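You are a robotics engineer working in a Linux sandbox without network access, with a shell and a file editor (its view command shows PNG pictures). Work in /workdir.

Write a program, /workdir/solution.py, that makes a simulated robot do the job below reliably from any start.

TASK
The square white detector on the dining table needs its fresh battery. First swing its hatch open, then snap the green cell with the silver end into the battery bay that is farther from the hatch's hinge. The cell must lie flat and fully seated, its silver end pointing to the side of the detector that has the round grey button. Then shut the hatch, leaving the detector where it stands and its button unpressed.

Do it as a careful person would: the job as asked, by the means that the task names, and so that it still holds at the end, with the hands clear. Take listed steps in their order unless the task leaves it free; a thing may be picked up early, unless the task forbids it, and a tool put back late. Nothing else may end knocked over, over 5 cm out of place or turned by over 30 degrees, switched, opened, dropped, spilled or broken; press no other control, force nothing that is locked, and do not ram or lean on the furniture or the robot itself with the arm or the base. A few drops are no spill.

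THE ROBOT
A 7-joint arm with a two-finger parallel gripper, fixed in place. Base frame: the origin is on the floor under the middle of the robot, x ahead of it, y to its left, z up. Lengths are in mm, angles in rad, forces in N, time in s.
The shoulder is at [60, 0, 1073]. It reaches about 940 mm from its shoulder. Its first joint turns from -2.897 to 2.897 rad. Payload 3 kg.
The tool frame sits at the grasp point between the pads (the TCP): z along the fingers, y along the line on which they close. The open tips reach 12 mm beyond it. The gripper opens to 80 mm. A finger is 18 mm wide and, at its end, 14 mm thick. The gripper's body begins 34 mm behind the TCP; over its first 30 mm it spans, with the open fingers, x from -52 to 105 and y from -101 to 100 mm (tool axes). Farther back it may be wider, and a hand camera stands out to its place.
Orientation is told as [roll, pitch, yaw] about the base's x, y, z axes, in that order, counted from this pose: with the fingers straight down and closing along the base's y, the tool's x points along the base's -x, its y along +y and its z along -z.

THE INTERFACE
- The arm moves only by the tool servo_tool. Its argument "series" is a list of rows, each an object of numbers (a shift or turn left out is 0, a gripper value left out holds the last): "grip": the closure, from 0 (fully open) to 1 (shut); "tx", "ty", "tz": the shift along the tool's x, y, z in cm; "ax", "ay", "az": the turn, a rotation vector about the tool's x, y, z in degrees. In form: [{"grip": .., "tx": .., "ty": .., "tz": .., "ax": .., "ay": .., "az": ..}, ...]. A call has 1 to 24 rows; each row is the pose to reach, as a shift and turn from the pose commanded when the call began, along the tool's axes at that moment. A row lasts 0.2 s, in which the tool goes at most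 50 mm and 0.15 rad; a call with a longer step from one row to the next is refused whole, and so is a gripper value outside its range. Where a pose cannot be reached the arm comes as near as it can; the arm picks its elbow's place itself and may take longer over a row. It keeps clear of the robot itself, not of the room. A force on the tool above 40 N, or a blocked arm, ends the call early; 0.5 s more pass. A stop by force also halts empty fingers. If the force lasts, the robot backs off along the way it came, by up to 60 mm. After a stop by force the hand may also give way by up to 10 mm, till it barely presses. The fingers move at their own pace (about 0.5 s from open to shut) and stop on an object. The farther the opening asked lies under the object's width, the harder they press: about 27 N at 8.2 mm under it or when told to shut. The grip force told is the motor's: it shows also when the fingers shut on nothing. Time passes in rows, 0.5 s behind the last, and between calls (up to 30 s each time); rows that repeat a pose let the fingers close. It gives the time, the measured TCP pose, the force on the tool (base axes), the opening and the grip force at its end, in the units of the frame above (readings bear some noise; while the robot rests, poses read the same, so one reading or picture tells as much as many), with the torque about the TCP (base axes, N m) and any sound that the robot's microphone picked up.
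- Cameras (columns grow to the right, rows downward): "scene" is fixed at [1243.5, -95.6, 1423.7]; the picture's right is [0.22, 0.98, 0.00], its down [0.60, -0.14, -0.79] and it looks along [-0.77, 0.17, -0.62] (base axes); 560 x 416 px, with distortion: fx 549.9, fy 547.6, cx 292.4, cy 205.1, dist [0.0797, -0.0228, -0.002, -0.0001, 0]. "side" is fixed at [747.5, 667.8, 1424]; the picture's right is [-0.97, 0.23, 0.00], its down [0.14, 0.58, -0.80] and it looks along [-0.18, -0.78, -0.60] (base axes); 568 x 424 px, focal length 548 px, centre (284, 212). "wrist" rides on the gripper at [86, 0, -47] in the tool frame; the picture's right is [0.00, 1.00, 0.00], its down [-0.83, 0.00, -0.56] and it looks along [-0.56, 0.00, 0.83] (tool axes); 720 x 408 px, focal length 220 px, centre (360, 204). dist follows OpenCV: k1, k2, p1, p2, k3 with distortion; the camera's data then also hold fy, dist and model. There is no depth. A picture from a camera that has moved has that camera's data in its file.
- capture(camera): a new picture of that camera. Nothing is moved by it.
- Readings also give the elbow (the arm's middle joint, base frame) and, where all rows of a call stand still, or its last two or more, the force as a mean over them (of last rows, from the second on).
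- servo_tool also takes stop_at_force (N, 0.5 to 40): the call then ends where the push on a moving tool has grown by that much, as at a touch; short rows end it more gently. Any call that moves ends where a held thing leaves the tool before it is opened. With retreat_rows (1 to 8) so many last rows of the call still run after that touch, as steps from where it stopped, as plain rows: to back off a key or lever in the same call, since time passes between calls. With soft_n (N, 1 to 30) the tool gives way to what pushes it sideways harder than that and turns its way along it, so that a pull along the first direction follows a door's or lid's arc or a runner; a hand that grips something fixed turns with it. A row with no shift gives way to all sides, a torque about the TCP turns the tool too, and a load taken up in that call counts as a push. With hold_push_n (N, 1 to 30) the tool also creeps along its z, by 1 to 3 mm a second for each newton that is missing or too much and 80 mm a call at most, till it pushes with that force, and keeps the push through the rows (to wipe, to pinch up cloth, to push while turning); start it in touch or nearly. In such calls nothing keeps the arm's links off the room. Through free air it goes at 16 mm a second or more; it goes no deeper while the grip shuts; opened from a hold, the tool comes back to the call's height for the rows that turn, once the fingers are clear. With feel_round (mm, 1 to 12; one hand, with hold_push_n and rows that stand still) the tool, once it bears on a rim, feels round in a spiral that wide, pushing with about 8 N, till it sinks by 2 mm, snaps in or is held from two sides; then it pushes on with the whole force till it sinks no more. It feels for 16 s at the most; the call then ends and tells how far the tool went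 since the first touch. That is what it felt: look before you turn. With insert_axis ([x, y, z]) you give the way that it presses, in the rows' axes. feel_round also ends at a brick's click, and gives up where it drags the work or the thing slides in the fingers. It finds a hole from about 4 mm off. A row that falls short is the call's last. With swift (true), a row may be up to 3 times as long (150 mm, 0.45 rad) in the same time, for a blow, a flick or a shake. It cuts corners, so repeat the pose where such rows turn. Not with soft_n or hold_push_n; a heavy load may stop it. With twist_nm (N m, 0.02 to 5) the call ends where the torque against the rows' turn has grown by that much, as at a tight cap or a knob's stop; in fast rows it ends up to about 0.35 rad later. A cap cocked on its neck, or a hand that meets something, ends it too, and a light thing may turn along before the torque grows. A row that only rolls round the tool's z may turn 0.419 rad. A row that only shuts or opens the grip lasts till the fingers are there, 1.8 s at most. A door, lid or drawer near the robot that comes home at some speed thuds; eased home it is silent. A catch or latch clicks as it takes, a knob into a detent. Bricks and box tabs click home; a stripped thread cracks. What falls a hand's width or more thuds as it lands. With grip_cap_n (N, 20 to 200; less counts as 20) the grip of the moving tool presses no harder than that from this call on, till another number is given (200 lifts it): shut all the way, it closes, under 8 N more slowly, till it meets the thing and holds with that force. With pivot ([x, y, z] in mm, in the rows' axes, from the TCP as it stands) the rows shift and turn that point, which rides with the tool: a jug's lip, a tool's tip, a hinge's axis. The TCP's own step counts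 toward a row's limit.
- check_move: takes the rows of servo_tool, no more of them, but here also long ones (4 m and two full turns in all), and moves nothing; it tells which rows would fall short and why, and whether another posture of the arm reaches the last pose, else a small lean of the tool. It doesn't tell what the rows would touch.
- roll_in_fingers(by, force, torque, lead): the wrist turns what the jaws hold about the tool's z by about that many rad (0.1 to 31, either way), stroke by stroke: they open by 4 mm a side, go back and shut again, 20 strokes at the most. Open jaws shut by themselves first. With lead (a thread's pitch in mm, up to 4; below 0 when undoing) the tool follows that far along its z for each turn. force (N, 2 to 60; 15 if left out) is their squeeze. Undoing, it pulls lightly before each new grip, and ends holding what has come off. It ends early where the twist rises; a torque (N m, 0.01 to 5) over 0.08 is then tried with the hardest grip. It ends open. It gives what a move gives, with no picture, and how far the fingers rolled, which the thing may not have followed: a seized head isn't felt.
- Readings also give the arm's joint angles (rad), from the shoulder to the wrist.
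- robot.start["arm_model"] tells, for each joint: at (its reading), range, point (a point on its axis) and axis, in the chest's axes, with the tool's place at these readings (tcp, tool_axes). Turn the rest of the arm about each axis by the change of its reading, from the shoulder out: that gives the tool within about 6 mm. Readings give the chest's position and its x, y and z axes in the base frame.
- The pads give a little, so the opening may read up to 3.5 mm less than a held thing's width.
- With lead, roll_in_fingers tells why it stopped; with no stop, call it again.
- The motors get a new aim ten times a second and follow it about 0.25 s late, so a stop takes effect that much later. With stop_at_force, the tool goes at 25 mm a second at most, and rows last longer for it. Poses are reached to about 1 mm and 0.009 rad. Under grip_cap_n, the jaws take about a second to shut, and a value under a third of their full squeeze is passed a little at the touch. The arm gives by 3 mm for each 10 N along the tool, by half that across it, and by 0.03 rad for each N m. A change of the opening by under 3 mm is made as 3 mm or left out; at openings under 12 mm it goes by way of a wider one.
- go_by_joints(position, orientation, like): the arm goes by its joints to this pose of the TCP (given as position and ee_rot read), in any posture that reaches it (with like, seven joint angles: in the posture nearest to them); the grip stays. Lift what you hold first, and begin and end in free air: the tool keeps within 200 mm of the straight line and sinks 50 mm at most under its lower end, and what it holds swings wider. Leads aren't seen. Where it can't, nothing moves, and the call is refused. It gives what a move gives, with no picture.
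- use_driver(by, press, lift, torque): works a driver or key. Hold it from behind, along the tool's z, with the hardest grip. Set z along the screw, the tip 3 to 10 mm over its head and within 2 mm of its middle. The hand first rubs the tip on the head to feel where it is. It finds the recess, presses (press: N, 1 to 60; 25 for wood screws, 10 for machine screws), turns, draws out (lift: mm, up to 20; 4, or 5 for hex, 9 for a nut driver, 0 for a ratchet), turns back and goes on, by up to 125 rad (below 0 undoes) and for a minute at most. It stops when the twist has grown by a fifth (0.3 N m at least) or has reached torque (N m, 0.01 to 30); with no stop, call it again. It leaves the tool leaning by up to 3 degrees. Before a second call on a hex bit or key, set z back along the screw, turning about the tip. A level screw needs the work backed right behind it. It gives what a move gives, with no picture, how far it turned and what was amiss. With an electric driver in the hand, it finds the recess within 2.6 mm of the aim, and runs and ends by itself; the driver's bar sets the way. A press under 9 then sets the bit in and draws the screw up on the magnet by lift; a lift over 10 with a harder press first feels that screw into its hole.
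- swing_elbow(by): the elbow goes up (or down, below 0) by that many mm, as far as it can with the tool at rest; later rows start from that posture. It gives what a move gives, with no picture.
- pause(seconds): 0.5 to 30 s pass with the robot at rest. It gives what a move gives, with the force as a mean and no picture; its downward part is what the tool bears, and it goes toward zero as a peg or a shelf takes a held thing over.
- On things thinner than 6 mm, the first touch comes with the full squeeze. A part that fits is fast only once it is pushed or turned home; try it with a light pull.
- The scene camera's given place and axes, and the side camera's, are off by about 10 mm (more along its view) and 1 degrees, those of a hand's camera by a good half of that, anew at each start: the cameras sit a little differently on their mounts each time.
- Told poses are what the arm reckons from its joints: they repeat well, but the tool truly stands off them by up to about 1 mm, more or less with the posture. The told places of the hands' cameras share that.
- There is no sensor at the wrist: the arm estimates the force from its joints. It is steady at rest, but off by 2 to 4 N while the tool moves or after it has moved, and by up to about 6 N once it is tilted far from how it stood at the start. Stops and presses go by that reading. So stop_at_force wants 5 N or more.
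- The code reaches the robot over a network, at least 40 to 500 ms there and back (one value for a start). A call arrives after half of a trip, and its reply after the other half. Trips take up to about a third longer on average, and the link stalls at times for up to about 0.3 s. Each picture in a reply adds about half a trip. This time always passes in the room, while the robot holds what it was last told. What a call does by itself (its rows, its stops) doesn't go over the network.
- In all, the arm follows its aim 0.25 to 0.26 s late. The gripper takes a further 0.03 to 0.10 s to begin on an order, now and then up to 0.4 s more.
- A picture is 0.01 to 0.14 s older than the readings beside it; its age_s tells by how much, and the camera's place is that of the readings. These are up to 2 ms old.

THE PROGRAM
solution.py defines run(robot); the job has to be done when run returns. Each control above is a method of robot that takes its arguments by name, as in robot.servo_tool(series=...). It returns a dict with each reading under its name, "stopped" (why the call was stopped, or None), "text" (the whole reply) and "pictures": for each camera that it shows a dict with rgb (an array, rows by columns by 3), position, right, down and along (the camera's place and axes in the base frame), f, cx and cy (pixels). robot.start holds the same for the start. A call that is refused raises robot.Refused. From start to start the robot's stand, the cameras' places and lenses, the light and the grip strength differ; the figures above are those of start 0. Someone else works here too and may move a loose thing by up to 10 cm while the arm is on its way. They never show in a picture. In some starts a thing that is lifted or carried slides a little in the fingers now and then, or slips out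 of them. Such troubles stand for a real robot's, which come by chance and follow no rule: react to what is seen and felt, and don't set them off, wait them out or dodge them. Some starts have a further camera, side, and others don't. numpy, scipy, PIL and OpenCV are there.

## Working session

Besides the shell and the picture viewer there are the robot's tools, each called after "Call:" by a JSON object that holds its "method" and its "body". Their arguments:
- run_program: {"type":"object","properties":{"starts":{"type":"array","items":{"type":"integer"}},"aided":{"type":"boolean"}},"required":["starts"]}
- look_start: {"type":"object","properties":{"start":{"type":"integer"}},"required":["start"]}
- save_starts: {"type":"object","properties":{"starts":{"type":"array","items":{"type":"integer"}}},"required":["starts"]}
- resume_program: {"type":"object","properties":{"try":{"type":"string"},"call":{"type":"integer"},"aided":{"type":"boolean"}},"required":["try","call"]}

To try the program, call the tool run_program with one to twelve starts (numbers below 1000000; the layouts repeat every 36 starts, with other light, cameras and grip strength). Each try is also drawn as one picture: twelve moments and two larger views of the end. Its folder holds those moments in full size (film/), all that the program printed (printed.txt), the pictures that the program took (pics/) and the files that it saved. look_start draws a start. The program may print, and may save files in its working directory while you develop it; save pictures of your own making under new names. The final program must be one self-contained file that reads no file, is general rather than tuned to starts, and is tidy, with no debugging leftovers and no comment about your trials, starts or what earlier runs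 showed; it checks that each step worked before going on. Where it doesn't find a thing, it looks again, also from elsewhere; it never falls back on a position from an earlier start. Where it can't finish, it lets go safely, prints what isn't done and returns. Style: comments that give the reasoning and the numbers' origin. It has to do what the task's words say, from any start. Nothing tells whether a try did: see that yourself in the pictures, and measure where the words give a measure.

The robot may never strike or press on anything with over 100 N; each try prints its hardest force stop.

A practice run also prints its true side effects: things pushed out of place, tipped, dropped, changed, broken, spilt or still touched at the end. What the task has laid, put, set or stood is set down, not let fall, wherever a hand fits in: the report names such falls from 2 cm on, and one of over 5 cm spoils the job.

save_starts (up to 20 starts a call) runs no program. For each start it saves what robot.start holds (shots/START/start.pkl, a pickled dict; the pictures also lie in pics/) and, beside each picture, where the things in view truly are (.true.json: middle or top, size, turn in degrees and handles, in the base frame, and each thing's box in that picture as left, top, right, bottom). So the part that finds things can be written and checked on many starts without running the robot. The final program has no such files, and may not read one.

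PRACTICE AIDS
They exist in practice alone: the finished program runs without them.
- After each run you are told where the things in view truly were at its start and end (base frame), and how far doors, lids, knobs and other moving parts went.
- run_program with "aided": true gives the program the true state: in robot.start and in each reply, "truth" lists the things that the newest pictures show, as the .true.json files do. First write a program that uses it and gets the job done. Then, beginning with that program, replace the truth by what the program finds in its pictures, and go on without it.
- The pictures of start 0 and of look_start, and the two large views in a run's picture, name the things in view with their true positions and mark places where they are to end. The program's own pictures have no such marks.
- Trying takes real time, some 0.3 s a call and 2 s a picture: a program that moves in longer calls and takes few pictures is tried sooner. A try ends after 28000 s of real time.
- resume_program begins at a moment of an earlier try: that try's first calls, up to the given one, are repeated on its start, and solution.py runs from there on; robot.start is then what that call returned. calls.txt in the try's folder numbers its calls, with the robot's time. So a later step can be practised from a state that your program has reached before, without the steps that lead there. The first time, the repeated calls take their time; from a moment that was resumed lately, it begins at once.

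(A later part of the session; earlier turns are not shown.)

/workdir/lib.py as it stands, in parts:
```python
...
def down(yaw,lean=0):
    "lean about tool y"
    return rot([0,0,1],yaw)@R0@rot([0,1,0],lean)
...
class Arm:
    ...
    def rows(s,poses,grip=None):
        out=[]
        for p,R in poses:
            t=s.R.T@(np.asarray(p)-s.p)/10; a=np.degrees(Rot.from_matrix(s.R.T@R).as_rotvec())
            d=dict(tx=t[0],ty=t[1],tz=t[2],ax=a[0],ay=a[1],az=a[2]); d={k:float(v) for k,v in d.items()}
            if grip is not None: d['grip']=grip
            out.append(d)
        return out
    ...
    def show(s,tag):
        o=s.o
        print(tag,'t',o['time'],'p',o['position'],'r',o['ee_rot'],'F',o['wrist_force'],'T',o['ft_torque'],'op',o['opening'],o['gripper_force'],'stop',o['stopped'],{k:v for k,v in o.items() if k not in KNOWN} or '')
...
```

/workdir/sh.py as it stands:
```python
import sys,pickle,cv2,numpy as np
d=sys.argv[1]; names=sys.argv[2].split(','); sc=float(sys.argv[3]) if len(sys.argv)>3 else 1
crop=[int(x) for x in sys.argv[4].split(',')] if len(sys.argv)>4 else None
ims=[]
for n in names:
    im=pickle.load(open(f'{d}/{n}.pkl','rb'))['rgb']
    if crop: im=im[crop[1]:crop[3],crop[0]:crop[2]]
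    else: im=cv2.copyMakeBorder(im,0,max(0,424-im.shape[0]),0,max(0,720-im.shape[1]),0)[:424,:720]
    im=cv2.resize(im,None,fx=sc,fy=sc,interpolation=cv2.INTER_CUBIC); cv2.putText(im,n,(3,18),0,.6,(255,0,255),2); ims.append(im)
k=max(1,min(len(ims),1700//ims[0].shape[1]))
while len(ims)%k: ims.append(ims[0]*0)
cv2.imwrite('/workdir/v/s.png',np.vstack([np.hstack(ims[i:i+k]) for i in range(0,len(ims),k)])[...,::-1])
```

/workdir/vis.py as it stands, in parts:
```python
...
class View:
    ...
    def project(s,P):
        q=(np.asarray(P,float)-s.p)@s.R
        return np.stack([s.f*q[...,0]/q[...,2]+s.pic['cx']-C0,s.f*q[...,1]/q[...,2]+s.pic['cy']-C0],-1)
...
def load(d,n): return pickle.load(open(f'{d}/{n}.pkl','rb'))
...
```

```bash
cd /workdir; head -14 runs/007_start1/printed.txt | sed -E "s/, \('nt bay.*//" | cut -c1-190; python3 sh.py runs/007_start1 i0,i1,i2,j0 1
```

```text
press t 91.2 p [569.4, 198.3, 820.7] r [-0.002, -0.003, 1.573] F [-7.3, -4.2, 20.6] T [-0.02, 0.06, 0.02] op 0.0 5.0 stop None 
press t 92.1 p [569.5, 198.3, 820.7] r [-0.002, -0.003, 1.573] F [-8.0, -4.5, 23.1] T [-0.03, 0.07, 0.05] op 0.0 5.3 stop None 
press t 93.1 p [569.5, 198.4, 820.7] r [-0.002, -0.003, 1.573] F [-8.6, -4.7, 25.4] T [-0.04, 0.1, 0.03] op 0.0 5.6 stop None 
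press t 94.0 p [569.6, 198.4, 820.7] r [-0.002, -0.003, 1.573] F [-9.3, -5.2, 27.9] T [-0.04, 0.11, 0.05] op 0.0 5.9 stop None 
press t 95.0 p [569.8, 198.5, 820.7] r [-0.002, -0.005, 1.573] F [-9.8, -5.4, 30.3] T [-0.03, 0.12, 0.05] op 0.0 5.3 stop None 
press t 96.0 p [569.8, 198.5, 820.7] r [-0.004, -0.005, 1.573] F [-7.0, -4.6, 31.5] T [-0.03, 0.14, 0.06] op 0.0 5.7 stop None 
press t 97.0 p [569.8, 198.5, 820.7] r [-0.004, -0.005, 1.573] F [-7.8, -4.9, 33.8] T [-0.02, 0.17, 0.05] op 0.0 5.4 stop None 
press t 97.9 p [569.8, 198.5, 820.7] r [-0.004, -0.007, 1.573] F [-8.6, -5.3, 36.5] T [-0.02, 0.17, 0.07] op 0.0 4.9 stop None 
    [(' hatch', 110.0, [570.0, 303.0, 836.0], None, None), ('e cell', None, [570.0, 199.0, 802.0], -3.0, 0)
up t 101.5 p [569.2, 198.0, 834.9] r [-0.002, 0.0, 1.571] F [-0.8, 0.2, -1.5] T [0.0, -0.17, -0.05] op 0.0 4.9 stop None 
    [(' hatch', 110.0, [570.0, 303.0, 836.0], None, None), ('e cell', None, [569.0, 199.0, 802.0], -3.0, 0)
{'name': 'detector hatch', 'centre': [570.0, 303.0, 836.0], 'handles': [[570.0, 330.0, 864.0]], 'moves': 'turns', 'axis': [-1.0, 0.0, 0.0], 'pivot': [570.0, 271.0, 797.0], 'now': 110.0, 'shu
grip t 108.9 p [570.4, 334.5, 862.0] r [0.0, 0.697, 1.566] F [-1.1, 0.1, -0.6] T [0.06, -0.21, 0.15] op 29.4 28.2 stop None {'mean force': [-1.14, 0.1, -0.68]}
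th50 t 112.0 p [570.1, 246.9, 885.4] r [-0.003, -0.347, 1.573] F [0.8, -0.6, -2.2] T [0.13, 0.09, 0.09] op 29.4 28.2 stop None 
```

View /workdir/v/s.png

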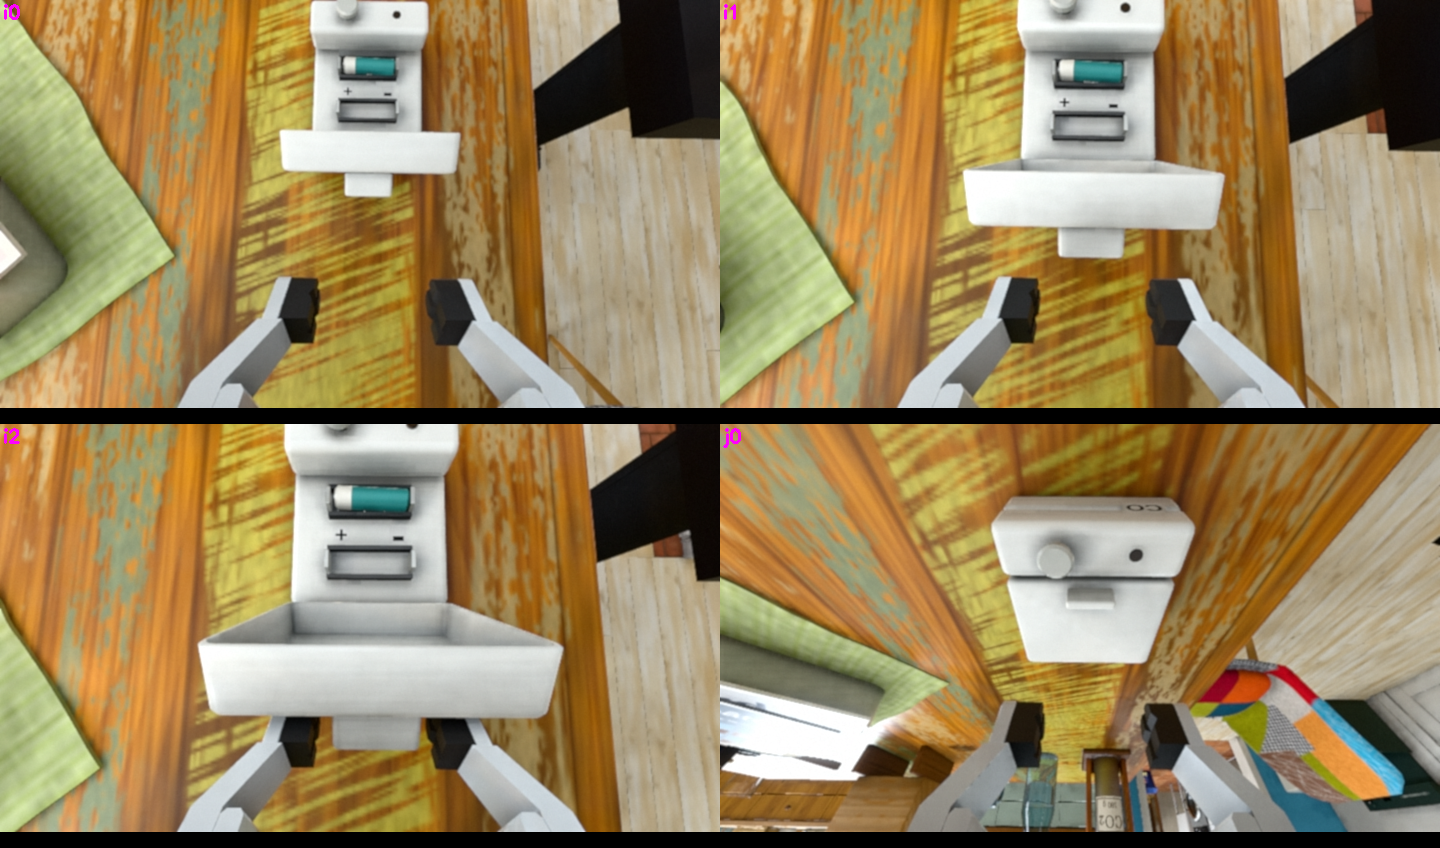

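```bash
cd /workdir; cat > geo2.py <<'E'
from vis import *
fix=np.r_[-5.47,3.37,9.05,np.radians([-0.402,-0.236,-0.608])]
v=View(load('runs/007_start1','j0'),fix)
ys=np.arange(-70,70,.25)
for x in (-45,45):
    P=np.stack([np.full_like(ys,570+x),207.7+ys,np.full_like(ys,820.5)],-1); uv=v.project(P).astype(np.float32)
    g=cv2.remap(v.rgb,uv[:,:1],uv[:,1:],cv2.INTER_CUBIC)[:,0].astype(float).mean(1)
    print([(float(y),int(k)) for y,k in zip(ys,g) if -33<y<-22][::2])
f0=np.r_[4.39,0.34,-0.31,np.radians([0.116,0.529,-0.653])]
v=View(load('runs/003_start0','a1'),f0)
for x in (-45,45):
    P=np.stack([np.full_like(ys,670+x),207.4+ys,np.full_like(ys,809.5)],-1); uv=v.project(P).astype(np.float32)
    g=cv2.remap(v.rgb,uv[:,:1],uv[:,1:],cv2.INTER_CUBIC)[:,0].astype(float).mean(1)
    print([(float(y),int(k)) for y,k in zip(ys,g) if -33<y<-22][::2])
v=View(load('runs/006_start1','g2'),fix)
xs=np.arange(-30,30,.5); P=np.stack([np.full_like(xs,730+5.4),150+xs,np.full_like(xs,777+3.6)],-1); uv=v.project(P).astype(np.float32)
g=cv2.remap(v.rgb,uv[:,:1],uv[:,1:],cv2.INTER_CUBIC)[:,0]
print([(float(x),k.tolist()) for x,k in zip(xs,g) if abs(abs(x)-24)<2.1 or abs(x-13)<1.6])
E
python3 geo2.py
cat > solution.py <<'E'
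import sys; sys.path.insert(0,'/workdir')
from lib import *
def run(robot):
    a=Arm(robot)
    for p,R in (([830,150,786],down(170)),([900,150,786],down(170)),([900,150,786],down(170,-30)),([900,150,786],down(170,30)),([600,150,786],down(-150))):
        o=robot.check_move(series=a.rows([(p,R)])); print(p,{k:v for k,v in o.items() if k!='text'})
    print(o['text'])
E
```

```text
[(-32.75, 221), (-32.25, 220), (-31.75, 205), (-31.25, 177), (-30.75, 132), (-30.25, 86), (-29.75, 63), (-29.25, 66), (-28.75, 81), (-28.25, 103), (-27.75, 121), (-27.25, 142), (-26.75, 162), (-26.25, 177), (-25.75, 189), (-25.25, 198), (-24.75, 204), (-24.25, 207), (-23.75, 208), (-23.25, 207), (-22.75, 206), (-22.25, 206)]
[(-32.75, 218), (-32.25, 215), (-31.75, 202), (-31.25, 164), (-30.75, 110), (-30.25, 67), (-29.75, 57), (-29.25, 64), (-28.75, 84), (-28.25, 101), (-27.75, 121), (-27.25, 142), (-26.75, 158), (-26.25, 177), (-25.75, 192), (-25.25, 203), (-24.75, 214), (-24.25, 221), (-23.75, 223), (-23.25, 224), (-22.75, 226), (-22.25, 228)]
[(-32.75, 199), (-32.25, 196), (-31.75, 193), (-31.25, 187), (-30.75, 173), (-30.25, 159), (-29.75, 161), (-29.25, 111), (-28.75, 36), (-28.25, 42), (-27.75, 47), (-27.25, 35), (-26.75, 96), (-26.25, 183), (-25.75, 172), (-25.25, 179), (-24.75, 186), (-24.25, 189), (-23.75, 187), (-23.25, 184), (-22.75, 182), (-22.25, 181)]
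[(-32.75, 220), (-32.25, 215), (-31.75, 219), (-31.25, 228), (-30.75, 241), (-30.25, 239), (-29.75, 216), (-29.25, 185), (-28.75, 165), (-28.25, 125), (-27.75, 96), (-27.25, 83), (-26.75, 118), (-26.25, 182), (-25.75, 206), (-25.25, 194), (-24.75, 201), (-24.25, 209), (-23.75, 214), (-23.25, 215), (-22.75, 214), (-22.25, 214)]
[(-26.0, [97, 60, 13]), (-25.5, [94, 61, 19]), (-25.0, [81, 68, 41]), (-24.5, [54, 77, 65]), (-24.0, [40, 97, 93]), (-23.5, [58, 129, 128]), (-23.0, [68, 143, 141]), (-22.5, [68, 144, 142]), (-22.0, [67, 143, 141]), (11.5, [81, 153, 146]), (12.0, [80, 152, 146]), (12.5, [84, 151, 145]), (13.0, [97, 149, 141]), (13.5, [163, 187, 175]), (14.0, [235, 237, 221]), (14.5, [247, 241, 225]), (22.0, [231, 224, 208]), (22.5, [221, 214, 200]), (23.0, [189, 184, 171]), (23.5, [160, 155, 146]), (24.0, [154, 149, 140]), (24.5, [119, 107, 94]), (25.0, [82, 56, 30]), (25.5, [87, 52, 9]), (26.0, [89, 53, 4])]
```

Call:
{"method": "run_program", "body": {"starts": [0], "aided": true}}

```text
start 0: the program ran to its end; ended at 1 s after 5 calls; force stops 0; side effects: none; picture: runs/008_start0/film.png
truly, at the start (base frame, mm): detector hatch middle [670.0, 222.0, 814.0], turned to -0.0 degrees (shut 0.0, open 110.0); rechargeable cell middle [830.0, 150.0, 777.0], turned 90.0 degrees; detector front bay top [670.0, 198.0, 795.0], turned 0.0 degrees
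truly, at the end (base frame, mm): detector hatch middle [670.0, 222.0, 814.0], turned to -0.0 degrees (shut 0.0, open 110.0); rechargeable cell middle [830.0, 150.0, 777.0], turned 90.0 degrees; detector front bay top [670.0, 198.0, 795.0], turned 0.0 degrees
truly, parts that move: detector hatch turns from 0 (shut) to 110 (open) degrees: -0 at the start, -0 to -0 on the way, -0 at the end
70.0, 198.0, 795.0], 'size': [52.0, 17.0], 'yaw': 0.0}], 'pictures': {}}
[900, 150, 786] {'stopped': None, 'would fall short': 'row 1 (row 1: the arm is stretched; short by 59.0 mm and 0.262 rad; no clear posture reaches the last pose from here)', 'truth': [{'name': 'detector hatch', 'centre': [670.0, 222.0, 814.0], 'handles': [[670.0, 187.0, 830.0]], 'moves': 'turns', 'axis': [-1.0, 0.0, 0.0], 'pivot': [670.0, 270.0, 797.0], 'now': -0.0, 'shut_open': [0.0, 110.0]}, {'name': 'rechargeable cell', 'centre': [830.0, 150.0, 777.0], 'size': [50.0, 13.0, 13.0], 'yaw': 90.0, 'tilt': 0, 'foot_top_z': [770.0, 783.0]}, {'name': 'detector front bay', 'top': [670.0, 198.0, 795.0], 'size': [52.0, 17.0], 'yaw': 0.0}], 'pictures': {}}
[900, 150, 786] {'stopped': None, 'would fall short': 'row 1 (row 1: the arm is stretched; short by 166.0 mm and 0.698 rad; no clear posture reaches the last pose from here)', 'truth': [{'name': 'detector hatch', 'centre': [670.0, 222.0, 814.0], 'handles': [[670.0, 187.0, 830.0]], 'moves': 'turns', 'axis': [-1.0, 0.0, 0.0], 'pivot': [670.0, 270.0, 797.0], 'now': -0.0, 'shut_open': [0.0, 110.0]}, {'name': 'rechargeable cell', 'centre': [830.0, 150.0, 777.0], 'size': [50.0, 13.0, 13.0], 'yaw': 90.0, 'tilt': 0, 'foot_top_z': [770.0, 783.0]}, {'name': 'detector front bay', 'top': [670.0, 198.0, 795.0], 'size': [52.0, 17.0], 'yaw': 0.0}], 'pictures': {}}
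[900, 150, 786] {'stopped': None, 'every row is in reach': '', 'truth': [{'name': 'detector hatch', 'centre': [670.0, 222.0, 814.0], 'handles': [[670.0, 187.0, 830.0]], 'moves': 'turns', 'axis': [-1.0, 0.0, 0.0], 'pivot': [670.0, 270.0, 797.0], 'now': -0.0, 'shut_open': [0.0, 110.0]}, {'name': 'rechargeable cell', 'centre': [830.0, 150.0, 777.0], 'size': [50.0, 13.0, 13.0], 'yaw': 90.0, 'tilt': 0, 'foot_top_z': [770.0, 783.0]}, {'name': 'detector front bay', 'top': [670.0, 198.0, 795.0], 'size': [52.0, 17.0], 'yaw': 0.0}], 'pictures': {}}
[600, 150, 786] {'stopped': None, 'every row is in reach': '', 'truth': [{'name': 'detector hatch', 'centre': [670.0, 222.0, 814.0], 'handles': [[670.0, 187.0, 830.0]], 'moves': 'turns', 'axis': [-1.0, 0.0, 0.0], 'pivot': [670.0, 270.0, 797.0], 'now': -0.0, 'shut_open': [0.0, 110.0]}, {'name': 'rechargeable cell', 'centre': [830.0, 150.0, 777.0], 'size': [50.0, 13.0, 13.0], 'yaw': 90.0, 'tilt': 0, 'foot_top_z': [770.0, 783.0]}, {'name': 'detector front bay', 'top': [670.0, 198.0, 795.0], 'size': [52.0, 17.0], 'yaw': 0.0}], 'pictures': {}}
every row is in reach
```

```bash
cd /workdir; mkdir -p src; cat > src/a_head.py <<'E'
"""Open the detector's hatch, seat the green cell in the front bay, shut the hatch.

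The fixed cameras only say roughly where to look. The hand camera does the measuring, after its
mounting error and the table's height have been solved from the wood grain seen from several sides.
The hatch is swung by its fin. The cell is held by its ends, because the wall in front of the bay
and the open hatch behind it leave no room for a hand that closes across the bay.

Lengths are in mm, angles in degrees, forces in N.
"""
import itertools
import math
from collections import namedtuple

import cv2
import numpy as np
from scipy.ndimage import map_coordinates
from scipy.optimize import least_squares, minimize
from scipy.spatial.transform import Rotation

# The detector's shape, triangulated from close pictures. Its frame has the origin on the table
# under its middle, u along the hinge towards the button's side, v towards the hinge, w up.
# Boxes are given as (lowest corner, highest corner), the hatch's in the shut position.
FLOOR, TOP, FIN_TOP = 25.0, 50.0, 70.0
BASE = ((-55, -62.5, 0), (55, 62.5, FLOOR))
STRIP = ((-55, -62.5, FLOOR), (55, -29, TOP))       # the fixed front part, with lamp and button
BUTTON = ((9, -56.5, TOP), (31, -34.5, 60))
HATCH = ((-55, -27, FLOOR + 1), (55, 62.5, TOP))
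FIN = ((-15, -23.5, TOP), (15, -17.5, FIN_TOP))
FIN_V, FIN_WIDTH = -20.5, 30.0
HINGE = np.array([0, 62.5, 27.0])
HATCH_STOP = 110.0                                  # the hinge has friction and holds at any angle
LAMP, LAMP_RADIUS = np.array([-25, -45.5, TOP + 0.5]), 4.2
SEAM_V = -28.0
FRONT_BAY_V, REAR_BAY_V = -9.5, 35.5                # the front bay is the one far from the hinge
RAIL_V, RAIL_TOP = 10.0, FLOOR + 4.5                # two dark rails flank each bay
CONTACT_TOP = FLOOR + 11.0                          # a metal contact stands at each end of a bay

CELL_LENGTH, CELL_RADIUS, GREEN_LENGTH = 50.0, 6.5, 38.0

TIP = 12.5                  # the fingertips reach this far beyond the TCP
PAD_HALF_WIDTH = 9.0
CAMERA = np.array([86.0, 0.0, -47.0])               # the hand camera's place in the tool frame
SHOULDER = np.array([60.0, 0.0])
USUAL_TABLE = 750.0         # a dining table's usual height; only aims the first, distant looks
GRIP_FORCE = 40             # firm, and harmless to a steel cell and a solid plastic fin
TOUCH_FORCE = 6             # just above the 2 to 4 N by which the force estimate is off
SNAP_FORCE = 26             # push fits take up to about 25 N


class Trouble(Exception):
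    """A step did not work out."""


def turn(axis, degrees):
    return Rotation.from_rotvec(np.radians(degrees) * np.asarray(axis, float)).as_matrix()


def heading(degrees):
    return np.array([math.cos(math.radians(degrees)), math.sin(math.radians(degrees)), 0.0])


def bearing(vector):
    return math.degrees(math.atan2(vector[1], vector[0]))


def wrap(degrees):
    return (degrees + 180) % 360 - 180


def up(mm):
    return np.array([0.0, 0.0, mm])


def grid(*axes):
    return np.stack(np.meshgrid(*axes, indexing="ij"), -1).reshape(-1, len(axes)).astype(float)


def swung(points, angle):
    """Where points of the shut hatch are once it is open by this angle (detector frame)."""
    return (np.asarray(points, float) - HINGE) @ turn([-1, 0, 0], angle).T + HINGE


class Detector:
    """The detector's place. side is +1 if the button is to the right seen from the front, else -1."""

    def __init__(self, x, y, table, yaw, side):
        self.origin, self.yaw, self.side = np.array([x, y, table]), yaw, side
        self.axes = np.column_stack([side * heading(yaw), heading(yaw + 90), up(1)])

    def world(self, points):
        return np.asarray(points, float) @ self.axes.T + self.origin

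    def local(self, points):
        return (np.asarray(points, float) - self.origin) @ self.axes


# angle is the bearing in which the silver end points.
Cell = namedtuple("Cell", "centre angle")


E
cat > src/b_vision.py <<'E'
# ---------------------------------------------------------------------------------- seeing

class View:
    """A picture with its camera. mount corrects the camera's told place: shift, rotation vector."""

    def __init__(self, picture, mount=np.zeros(6)):
        self.rgb = picture["rgb"]
        told = np.column_stack([picture["right"], picture["down"], picture["along"]])
        self.position = np.asarray(picture["position"], float) + told @ mount[:3]
        self.axes = told @ Rotation.from_rotvec(mount[3:]).as_matrix()
        self.focal = np.array([picture["f"], picture.get("fy", picture["f"])])
        self.centre = np.array([picture["cx"], picture["cy"]]) - 0.5    # pixels count from their middles
        self.radial = picture.get("dist", (0, 0))[:2]                   # the other terms are under a pixel

    def project(self, points):
        """Pixels of base-frame points; points outside the lens's field land far off the picture."""
        q = (np.asarray(points, float) - self.position) @ self.axes
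        xy = q[..., :2] / np.maximum(q[..., 2:], 1e-3)
        r2 = np.minimum((xy ** 2).sum(-1, keepdims=True), 1.0)
        pixels = xy * (1 + self.radial[0] * r2 + self.radial[1] * r2 ** 2) * self.focal + self.centre
        return np.clip(pixels, -1e4, 1e4)

    def rays(self, pixels):
        """Directions through pixels of the hand camera, which has no distortion."""
        xy = (pixels - self.centre) / self.focal
        return np.column_stack([xy, np.ones(len(xy))]) @ self.axes.T

    def on_plane(self, pixels, z):
        rays = self.rays(pixels)
        return self.position + rays * (z - self.position[2]) / rays[:, 2:]

    def sample(self, image, points):
        pixels = self.project(points)
        return map_coordinates(image, [pixels[..., 1], pixels[..., 0]], order=1, mode="nearest")


class Plan:
    """A view redrawn as a map of the level plane through `middle`, at `scale` mm a pixel."""

    def __init__(self, view, middle, reach, scale, last_row=math.inf):
        self.corner, self.scale = np.asarray(middle, float) - [reach, reach, 0], scale
        steps = np.arange(int(2 * reach / scale))
        source = view.project(self.world(np.stack(np.meshgrid(steps, steps), -1))).astype(np.float32)
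        rows, columns = view.rgb.shape[:2]
        self.seen = ((source > 1) & (source < [columns - 2, min(rows - 2, last_row)])).all(-1)
        self.rgb = cv2.remap(view.rgb, source, None, cv2.INTER_CUBIC, borderMode=cv2.BORDER_REPLICATE)

    def world(self, cells):
        cells = np.asarray(cells, float)
        return self.corner + np.concatenate([cells * self.scale, np.zeros_like(cells[..., :1])], -1)


FINGER_ROW = 240    # the fingers show below this row of the hand camera's picture


def whiteness(rgb):
    """1 on white or grey, 0 on the strongly coloured wood, whatever the brightness."""
    rgb = rgb.astype(np.float32)
    most, least = rgb.max(-1), rgb.min(-1)
    return np.clip((0.42 - (most - least) / (most + 1)) / 0.17, 0, 1) * np.clip((most - 35) / 25, 0, 1)


def greenness(rgb):
    """The cell's blue-green has far less red than green and blue; the table's paint has not."""
    red, green, blue = np.moveaxis(rgb.astype(np.float32), -1, 0)
    return (np.minimum(green, blue) - red) / (np.maximum(green, blue) + 15)


def white_boxes(view, table, last_row=math.inf):
    """(score, place) of detector-sized white patches amid colour within the arm's reach, best first."""
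    scale = 5
    plan = Plan(view, [450, 0, table + 0.7 * TOP], 900, scale, last_row)
    seen = plan.seen.astype(np.float32)
    white = whiteness(plan.rgb) * seen
    radius = np.hypot(*np.meshgrid(*[np.arange(-26, 27) * scale] * 2))

    def mean(region):
        kernel = region.astype(np.float32) / region.sum()
        share = cv2.filter2D(seen, -1, kernel)
        return np.where(share > 0.5, cv2.filter2D(white, -1, kernel) / (share + 1e-6), np.nan)

    # A disc that fits into the detector, and a ring that clears its corners and visible sides.
    score = np.nan_to_num(mean(radius < 60) - mean((radius > 95) & (radius < 125)))
    found = []
    while score.max() > 0.5:
        row, column = np.unravel_index(score.argmax(), score.shape)
        place = plan.world([column, row])
        if 250 < np.linalg.norm(place[:2] - SHOULDER) < 850:
            found.append((float(score.max()), place))
        cv2.circle(score, (int(column), int(row)), 120 // scale, 0, -1)
    return found


def calibrate(pictures, middle):
    """The table's height and the hand camera's mount, so that the grain agrees in all pictures."""
    sift, features = cv2.SIFT_create(2500, contrastThreshold=0.012), []
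    for picture in pictures:
        # Maps of any level plane show the table undistorted, so its grain matches from all sides.
        view = View(picture)
        plan = Plan(view, middle, 220, 0.7, FINGER_ROW)
        mask = cv2.erode(plan.seen.astype(np.uint8), np.ones((15, 15), np.uint8))
        keys, descriptors = sift.detectAndCompute(cv2.cvtColor(plan.rgb, cv2.COLOR_RGB2GRAY), mask)
        if len(keys) < 20:
            raise Trouble("the table shows too little grain to calibrate the hand camera")
        cells = np.array([key.pt for key in keys])
        features.append((cells, view.project(plan.world(cells)), descriptors))

    pairs = []
    for i, j in itertools.combinations(range(len(pictures)), 2):
        nearest = cv2.BFMatcher().knnMatch(features[i][2], features[j][2], k=2)
        matches = [(m.queryIdx, m.trainIdx) for m, n in nearest if m.distance < 0.75 * n.distance]
        if len(matches) >= 20:
            a, b = np.array(matches).T
            flat = cv2.findHomography(features[i][0][a], features[j][0][b], cv2.RANSAC, 1.5)[1].ravel() > 0
            if flat.sum() >= 20:    # what is not in the table's plane drops out here
                pairs.append((i, j, features[i][1][a[flat]], features[j][1][b[flat]]))
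    if len({k for pair in pairs for k in pair[:2]}) < len(pictures):
        raise Trouble("the pictures of the table do not match")

    def gaps(x):
        views = [View(picture, x[1:]) for picture in pictures]
        return np.concatenate([(views[i].on_plane(a, x[0]) - views[j].on_plane(b, x[0]))[:, :2].ravel()
                               for i, j, a, b in pairs])

    x = least_squares(gaps, np.r_[middle[2], np.zeros(6)], loss="soft_l1", f_scale=0.4,
                      x_scale=[1, 1, 1, 1, 0.005, 0.005, 0.005]).x
    # The mount is off by some 6 mm; several times that means a false solution.
    if np.median(np.abs(gaps(x))) > 1.0 or np.linalg.norm(x[1:4]) > 30:
        raise Trouble("the hand camera's calibration is not consistent")
    return x[0], x[1:]


def ring(centre, radii):
    return np.array([centre + radius * heading(angle) for radius in radii for angle in range(0, 360, 30)])


def stripe(half_length, v, w, half_width, beside):
    """A dark line along u: points on it, and points on the white to both sides."""
    along = np.linspace(-half_length, half_length, 25)
    return grid(along, v + half_width * np.array([-0.7, 0, 0.7]), [w]), grid(along, [v - beside, v + beside], [w])


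# Dark marks on the white case, each as (dark points, light points).
LAMP_MARK = (ring(LAMP, [0.45 * LAMP_RADIUS, 0.85 * LAMP_RADIUS]), ring(LAMP, [1.3 * LAMP_RADIUS]))
SHUT_MARKS = [LAMP_MARK, stripe(48, SEAM_V, TOP - 2, 0.8, 4)]
OPEN_MARKS = [LAMP_MARK] + [stripe(24, bay + offset, (FLOOR + RAIL_TOP) / 2, 1.2, 4)
                            for bay in (FRONT_BAY_V, REAR_BAY_V) for offset in (-RAIL_V, RAIL_V)]


def fit_detector(view, near, table, marks):
    """The detector's place from the lamp and the given marks, or None if they do not show."""
    grey = cv2.GaussianBlur(view.rgb.astype(np.float32).mean(-1), (0, 0), 0.6)

    def contrasts(detector):
        return np.array([1 - view.sample(grey, detector.world(dark)).mean()
                         / (view.sample(grey, detector.world(light)).mean() + 1) for dark, light in marks])

    def merit(detector):
        # The lamp fixes the place and counts as much as all lines, which fix the direction.
        lamp, *lines = contrasts(detector)
        return lamp + np.mean(lines)

    plan = Plan(view, [near[0], near[1], table + LAMP[2]], 170, 0.7, FINGER_ROW)
    shade = plan.rgb.astype(np.float32).mean(-1)
    around = cv2.morphologyEx(shade, cv2.MORPH_CLOSE, np.ones((21, 21), np.uint8))
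    _, _, stats, centres = cv2.connectedComponentsWithStats(((shade < 0.55 * around) & plan.seen).astype(np.uint8))
    white, guesses = whiteness(view.rgb), []
    for (_, _, width, height, area), centre in zip(stats, centres):
        lamp = plan.world(centre)
        if (0.5 < area * plan.scale ** 2 / (math.pi * LAMP_RADIUS ** 2) < 1.8 and max(width, height) * plan.scale < 13
                and view.sample(white, ring(lamp, [2 * LAMP_RADIUS])).mean() > 0.7):
            for side, yaw in itertools.product((1, -1), np.arange(0, 360, 2.0)):
                x, y, _ = lamp - Detector(0, 0, 0, yaw, side).world(LAMP)
                guesses.append(Detector(x, y, table, wrap(yaw), side))
    if not guesses:
        return None
    best = max(guesses, key=merit)
    start = np.array([*best.origin[:2], best.yaw])
    x, y, yaw = minimize(lambda p: -merit(Detector(p[0], p[1], table, p[2], best.side)), start, method="Nelder-Mead",
                         options=dict(initial_simplex=start + np.eye(4, 3), xatol=0.02, fatol=1e-4)).x
    best = Detector(x, y, table, yaw, best.side)
    lamp, *lines = contrasts(best)
    return best if lamp > 0.35 and np.median(lines) > 0.15 else None


def hatch_angle(view, detector):
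    """The angle at which the model's outline best covers the white in the picture."""
    vote = 2 * whiteness(view.rgb) - 1
    vote[FINGER_ROW:] = 0

    def cover(angle):
        mask = np.zeros(vote.shape, np.uint8)
        for box, swing in ((BASE, 0), (STRIP, 0), (HATCH, angle), (FIN, angle)):
            pixels = view.project(detector.world(swung(grid(*zip(*box)), swing)))
            cv2.fillConvexPoly(mask, cv2.convexHull(np.int32(pixels * 16)), 1, shift=4)
        return vote[mask > 0].sum()

    return float(max(np.arange(0, HATCH_STOP + 8), key=cover))


def find_cells(view, near, reach, last_row=FINGER_ROW):
    """The cells within reach of `near` if their axes lie at its height, nearest first."""
    plan = Plan(view, near, reach, max(0.3, reach / 500), last_row)
    green, white = (greenness(plan.rgb) > 0.2) & plan.seen, whiteness(view.rgb)
    cells = []
    for outline in cv2.findContours(green.astype(np.uint8), cv2.RETR_EXTERNAL, cv2.CHAIN_APPROX_NONE)[0]:
        if not 250 < cv2.contourArea(outline) * plan.scale ** 2 < 1100:     # 38 by 13 mm, wider from aslant
            continue
        patch = np.zeros(green.shape, np.uint8)
        cv2.drawContours(patch, [outline], 0, 1, -1)
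        points = plan.world(np.argwhere(patch)[:, ::-1])
        middle = points.mean(0)
        spread, directions = np.linalg.eigh(np.cov(points[:, :2].T))
        width, length = np.sqrt(12 * spread)        # the sides of a rectangle with this spread
        if not (9 < width < 23 and 29 < length < 52):
            continue
        along = np.r_[directions[:, 1], 0]
        reaches = length / 2 + np.arange(2.0, 8.0)
        ahead, behind = (view.sample(white, middle + np.outer(sign * reaches, along)).mean() for sign in (1, -1))
        if abs(ahead - behind) > 0.3:
            along *= np.sign(ahead - behind)
            cells.append(Cell(middle + along * (CELL_LENGTH - GREEN_LENGTH) / 2, bearing(along)))
    return sorted(cells, key=lambda cell: np.linalg.norm(cell.centre - near))


E
cat src/a_head.py src/b_vision.py > core.py; cat > t1.py <<'E'
from core import *
import pickle,json,time
for i in range(36):
    s=pickle.load(open(f'shots/{i}/start.pkl','rb'))
    T={t['name']:t for t in json.load(open(f'shots/{i}/pics/000_scene.true.json'))['things']}
    c=np.array(T['detector front bay']['top'])+[0,9.5,0]
    out=[]
    for cam in s['pictures']:
        f=white_boxes(View(s['pictures'][cam]),USUAL_TABLE,FINGER_ROW if cam=='wrist' else math.inf)
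        out.append((cam[:2],[(round(sc,2),int(np.linalg.norm((p-c)[:2]))) for sc,p in f]))
    print(i,out)
E
time python3 t1.py
```

```text
0 [('sc', [(0.99, 5), (0.68, 276), (0.65, 391), (0.58, 782), (0.56, 701), (0.54, 1030), (0.51, 931), (0.51, 603), (0.5, 313)]), ('wr', [(0.84, 343), (0.81, 30), (0.57, 312), (0.51, 1005)]), ('si', [(1.0, 5), (0.64, 209), (0.62, 272), (0.59, 680), (0.54, 313), (0.53, 517), (0.5, 270)])]
1 [('sc', [(0.98, 20), (0.68, 192)]), ('wr', [(1.0, 7), (0.84, 254), (0.7, 368), (0.66, 642), (0.65, 394), (0.55, 282)]), ('si', [(0.99, 13), (0.8, 255), (0.77, 336), (0.64, 949), (0.62, 237), (0.56, 985), (0.54, 615)])]
2 [('sc', [(0.99, 13), (0.67, 299), (0.63, 1287)]), ('wr', [(0.98, 21), (0.6, 238), (0.51, 269), (0.51, 362)]), ('si', [(0.99, 15), (0.52, 251)])]
3 [('sc', [(0.99, 25)]), ('wr', [(0.98, 30), (0.57, 271)]), ('si', [(1.0, 27), (0.68, 349), (0.55, 857), (0.53, 1081)])]
4 [('sc', [(1.0, 16), (0.75, 362), (0.75, 898), (0.56, 963), (0.5, 393)]), ('wr', [(0.56, 677)]), ('si', [(0.98, 9), (0.58, 255)])]
5 [('sc', [(1.0, 5), (0.64, 299), (0.55, 281)]), ('wr', [(1.0, 16), (0.74, 315), (0.64, 416), (0.61, 260), (0.58, 285), (0.56, 314), (0.51, 265)]), ('si', [(0.84, 32)])]
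6 [('sc', [(1.0, 12), (0.71, 755), (0.64, 879), (0.61, 410), (0.56, 295), (0.54, 414)]), ('wr', [(0.61, 295)]), ('si', [(1.0, 2), (0.76, 227), (0.68, 542), (0.58, 306), (0.55, 294), (0.55, 596), (0.54, 1040), (0.51, 682)])]
7 [('sc', [(0.98, 9), (0.71, 236), (0.66, 651), (0.56, 343), (0.51, 1087)]), ('wr', [(0.98, 12), (0.67, 302), (0.59, 565), (0.56, 633), (0.5, 285)]), ('si', [(0.97, 15), (0.82, 296), (0.69, 317), (0.59, 712), (0.59, 1150), (0.58, 243), (0.55, 563)])]
8 [('sc', [(0.99, 23), (0.65, 306), (0.63, 223), (0.63, 606)]), ('wr', [(0.77, 313), (0.57, 30), (0.56, 290), (0.55, 939)]), ('si', [(0.98, 30), (0.8, 315), (0.69, 352), (0.65, 301), (0.58, 1010), (0.52, 245)])]
9 [('sc', [(1.0, 17), (0.76, 750), (0.67, 232), (0.59, 797), (0.58, 407), (0.51, 401)]), ('wr', [(1.0, 10), (0.84, 247), (0.63, 349), (0.62, 624), (0.55, 437)]), ('si', [(0.98, 5), (0.69, 267), (0.63, 245), (0.61, 261), (0.55, 281), (0.53, 1148), (0.51, 225), (0.51, 665)])]
10 [('sc', [(1.0, 13), (0.78, 328), (0.68, 362), (0.67, 761), (0.63, 244), (0.61, 1154), (0.6, 298), (0.56, 865), (0.51, 1123), (0.51, 634)]), ('wr', [(0.94, 9), (0.72, 273), (0.67, 269), (0.64, 245), (0.62, 667), (0.58, 279), (0.54, 384), (0.54, 421), (0.5, 476), (0.5, 689)]), ('si', [(0.99, 15), (0.76, 271), (0.62, 650), (0.6, 263)])]
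11 [('sc', [(0.99, 23), (0.68, 254), (0.65, 330), (0.62, 1073), (0.62, 246), (0.61, 1310), (0.57, 595), (0.56, 432)]), ('wr', [(0.98, 35), (0.83, 302), (0.67, 677), (0.64, 270), (0.59, 228), (0.56, 365)]), ('si', [(0.97, 30), (0.62, 258), (0.62, 612), (0.59, 311)])]
12 [('sc', [(1.0, 23), (0.87, 281), (0.65, 345), (0.59, 350), (0.55, 864), (0.53, 965), (0.51, 1063)]), ('wr', [(0.59, 315)]), ('si', [(1.0, 23), (0.57, 517)])]
13 [('sc', [(1.0, 12), (0.62, 790), (0.62, 368), (0.59, 988), (0.59, 301), (0.54, 542), (0.54, 1040), (0.53, 316), (0.52, 299), (0.51, 395)]), ('wr', [(0.98, 16), (0.88, 322), (0.54, 284), (0.53, 703), (0.53, 916)]), ('si', [(0.99, 22), (0.62, 727)])]
14 [('sc', [(0.98, 7), (0.65, 904), (0.6, 441), (0.53, 554)]), ('wr', [(0.93, 17), (0.6, 316)]), ('si', [(1.0, 18), (0.8, 286), (0.76, 323), (0.64, 273), (0.56, 902)])]
15 [('sc', [(1.0, 15), (0.65, 334), (0.63, 426), (0.55, 356), (0.51, 887)]), ('wr', [(0.99, 34), (0.55, 270)]), ('si', [(0.99, 12), (0.63, 408)])]
16 [('sc', [(1.0, 5), (0.82, 252), (0.61, 308), (0.53, 341)]), ('wr', [(0.71, 281), (0.58, 328), (0.53, 683)]), ('si', [(1.0, 23), (0.72, 744), (0.65, 396), (0.57, 1041), (0.57, 430), (0.54, 337)])]
17 [('sc', [(1.0, 16), (0.65, 301), (0.55, 623), (0.54, 355)]), ('wr', [(0.55, 313)]), ('si', [(1.0, 10), (0.76, 365), (0.71, 393), (0.7, 806), (0.58, 320), (0.58, 235)])]
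18 [('sc', [(1.0, 26), (0.76, 621), (0.59, 508), (0.51, 285)]), ('wr', [(0.69, 301), (0.55, 340)]), ('si', [(1.0, 13), (0.85, 251), (0.72, 355), (0.65, 320)])]
19 [('sc', [(0.98, 9), (0.77, 292), (0.74, 269), (0.64, 262), (0.57, 1211), (0.53, 262)]), ('wr', [(0.54, 324)]), ('si', [(1.0, 18), (0.51, 897), (0.5, 380)])]
20 [('sc', [(1.0, 20), (0.83, 291), (0.71, 361), (0.61, 528), (0.57, 407), (0.57, 331)]), ('wr', [(0.9, 10), (0.79, 269), (0.63, 253), (0.61, 390), (0.6, 264), (0.58, 300), (0.54, 388)]), ('si', [(0.99, 23), (0.68, 279), (0.64, 626)])]
21 [('sc', [(1.0, 30), (0.65, 758), (0.54, 401)]), ('wr', [(0.99, 25), (0.77, 261), (0.64, 308)]), ('si', [(1.0, 5), (0.65, 317), (0.65, 240), (0.55, 356)])]
22 [('sc', [(0.98, 23), (0.85, 394), (0.79, 313), (0.76, 258), (0.72, 278), (0.56, 515), (0.52, 314), (0.51, 599), (0.51, 834)]), ('wr', []), ('si', [(0.98, 27), (0.56, 389)])]
23 [('sc', [(0.98, 23), (0.82, 253), (0.63, 389), (0.58, 363), (0.54, 255), (0.54, 601), (0.51, 449)]), ('wr', [(0.61, 323)]), ('si', [(0.97, 9)])]
24 [('sc', [(0.99, 20), (0.75, 941), (0.66, 353), (0.61, 288), (0.56, 472), (0.53, 371), (0.5, 797)]), ('wr', [(0.98, 20), (0.82, 303), (0.63, 682), (0.59, 265), (0.56, 254)]), ('si', [(1.0, 10), (0.56, 360)])]
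25 [('sc', [(1.0, 15), (0.86, 268), (0.61, 359), (0.59, 1065), (0.57, 323), (0.56, 335), (0.53, 828), (0.5, 953), (0.5, 391)]), ('wr', [(0.88, 27), (0.84, 317), (0.63, 703), (0.58, 255), (0.53, 294)]), ('si', [(0.99, 40), (0.5, 347)])]
26 [('sc', [(0.99, 5), (0.83, 696), (0.75, 354), (0.67, 347), (0.67, 211), (0.6, 270)]), ('wr', [(0.94, 29), (0.79, 318), (0.64, 265), (0.58, 697), (0.53, 891), (0.51, 370)]), ('si', [(0.98, 15), (0.73, 341), (0.62, 237)])]
27 [('sc', [(0.98, 38), (0.69, 298), (0.65, 246), (0.64, 362), (0.6, 1253), (0.59, 482)]), ('wr', [(0.94, 16), (0.81, 291), (0.62, 255), (0.61, 672), (0.57, 261), (0.54, 333), (0.53, 413)]), ('si', [(0.98, 18), (0.75, 892), (0.69, 477), (0.61, 297), (0.56, 302)])]
28 [('sc', [(1.0, 17), (0.83, 284), (0.63, 291), (0.61, 365), (0.6, 356)]), ('wr', [(0.94, 17), (0.7, 284), (0.6, 240), (0.59, 271), (0.55, 510), (0.5, 473)]), ('si', [(0.99, 12), (0.73, 253), (0.64, 676), (0.62, 787), (0.6, 983), (0.59, 631), (0.58, 387), (0.52, 882)])]
29 [('sc', [(1.0, 12), (0.84, 253), (0.58, 342), (0.56, 327), (0.51, 338)]), ('wr', [(0.99, 7), (0.89, 259), (0.69, 373), (0.63, 630), (0.57, 380), (0.52, 270)]), ('si', [(0.99, 17), (0.51, 256), (0.5, 376)])]
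30 [('sc', [(1.0, 7), (0.78, 296), (0.68, 341), (0.57, 287), (0.54, 819)]), ('wr', [(0.58, 302)]), ('si', [(1.0, 10), (0.61, 541)])]
31 [('sc', [(0.99, 5), (0.76, 277), (0.69, 233), (0.58, 1204), (0.53, 295)]), ('wr', [(0.62, 305)]), ('si', [(1.0, 2), (0.72, 258), (0.69, 900), (0.63, 677), (0.63, 453), (0.51, 381)])]
32 [('sc', [(1.0, 12), (0.74, 805), (0.71, 240), (0.59, 603), (0.52, 709), (0.52, 389)]), ('wr', [(0.89, 34), (0.73, 318), (0.65, 253), (0.55, 949), (0.53, 408)]), ('si', [(0.99, 26), (0.73, 337), (0.54, 656), (0.52, 255)])]
33 [('sc', [(0.99, 18), (0.6, 218), (0.53, 830)]), ('wr', [(0.99, 15), (0.76, 276), (0.65, 261), (0.63, 348), (0.6, 268), (0.58, 636), (0.57, 369), (0.55, 472), (0.55, 330), (0.54, 687)]), ('si', [(0.99, 16), (0.66, 240), (0.65, 676), (0.57, 379), (0.5, 364)])]
34 [('sc', [(1.0, 19), (0.8, 228), (0.59, 277), (0.55, 607), (0.51, 257), (0.5, 333)]), ('wr', [(0.95, 23), (0.81, 291), (0.64, 675), (0.59, 230), (0.53, 450), (0.51, 415)]), ('si', [(1.0, 13), (0.61, 283), (0.59, 452), (0.59, 705)])]
35 [('sc', [(1.0, 35), (0.75, 324), (0.59, 877), (0.56, 426), (0.55, 869), (0.55, 311)]), ('wr', [(1.0, 20), (0.78, 259), (0.59, 687)]), ('si', [(1.0, 9), (0.67, 662), (0.54, 289), (0.52, 465)])]
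real	0m5.595s
user	0m5.407s
sys	0m0.501s
```

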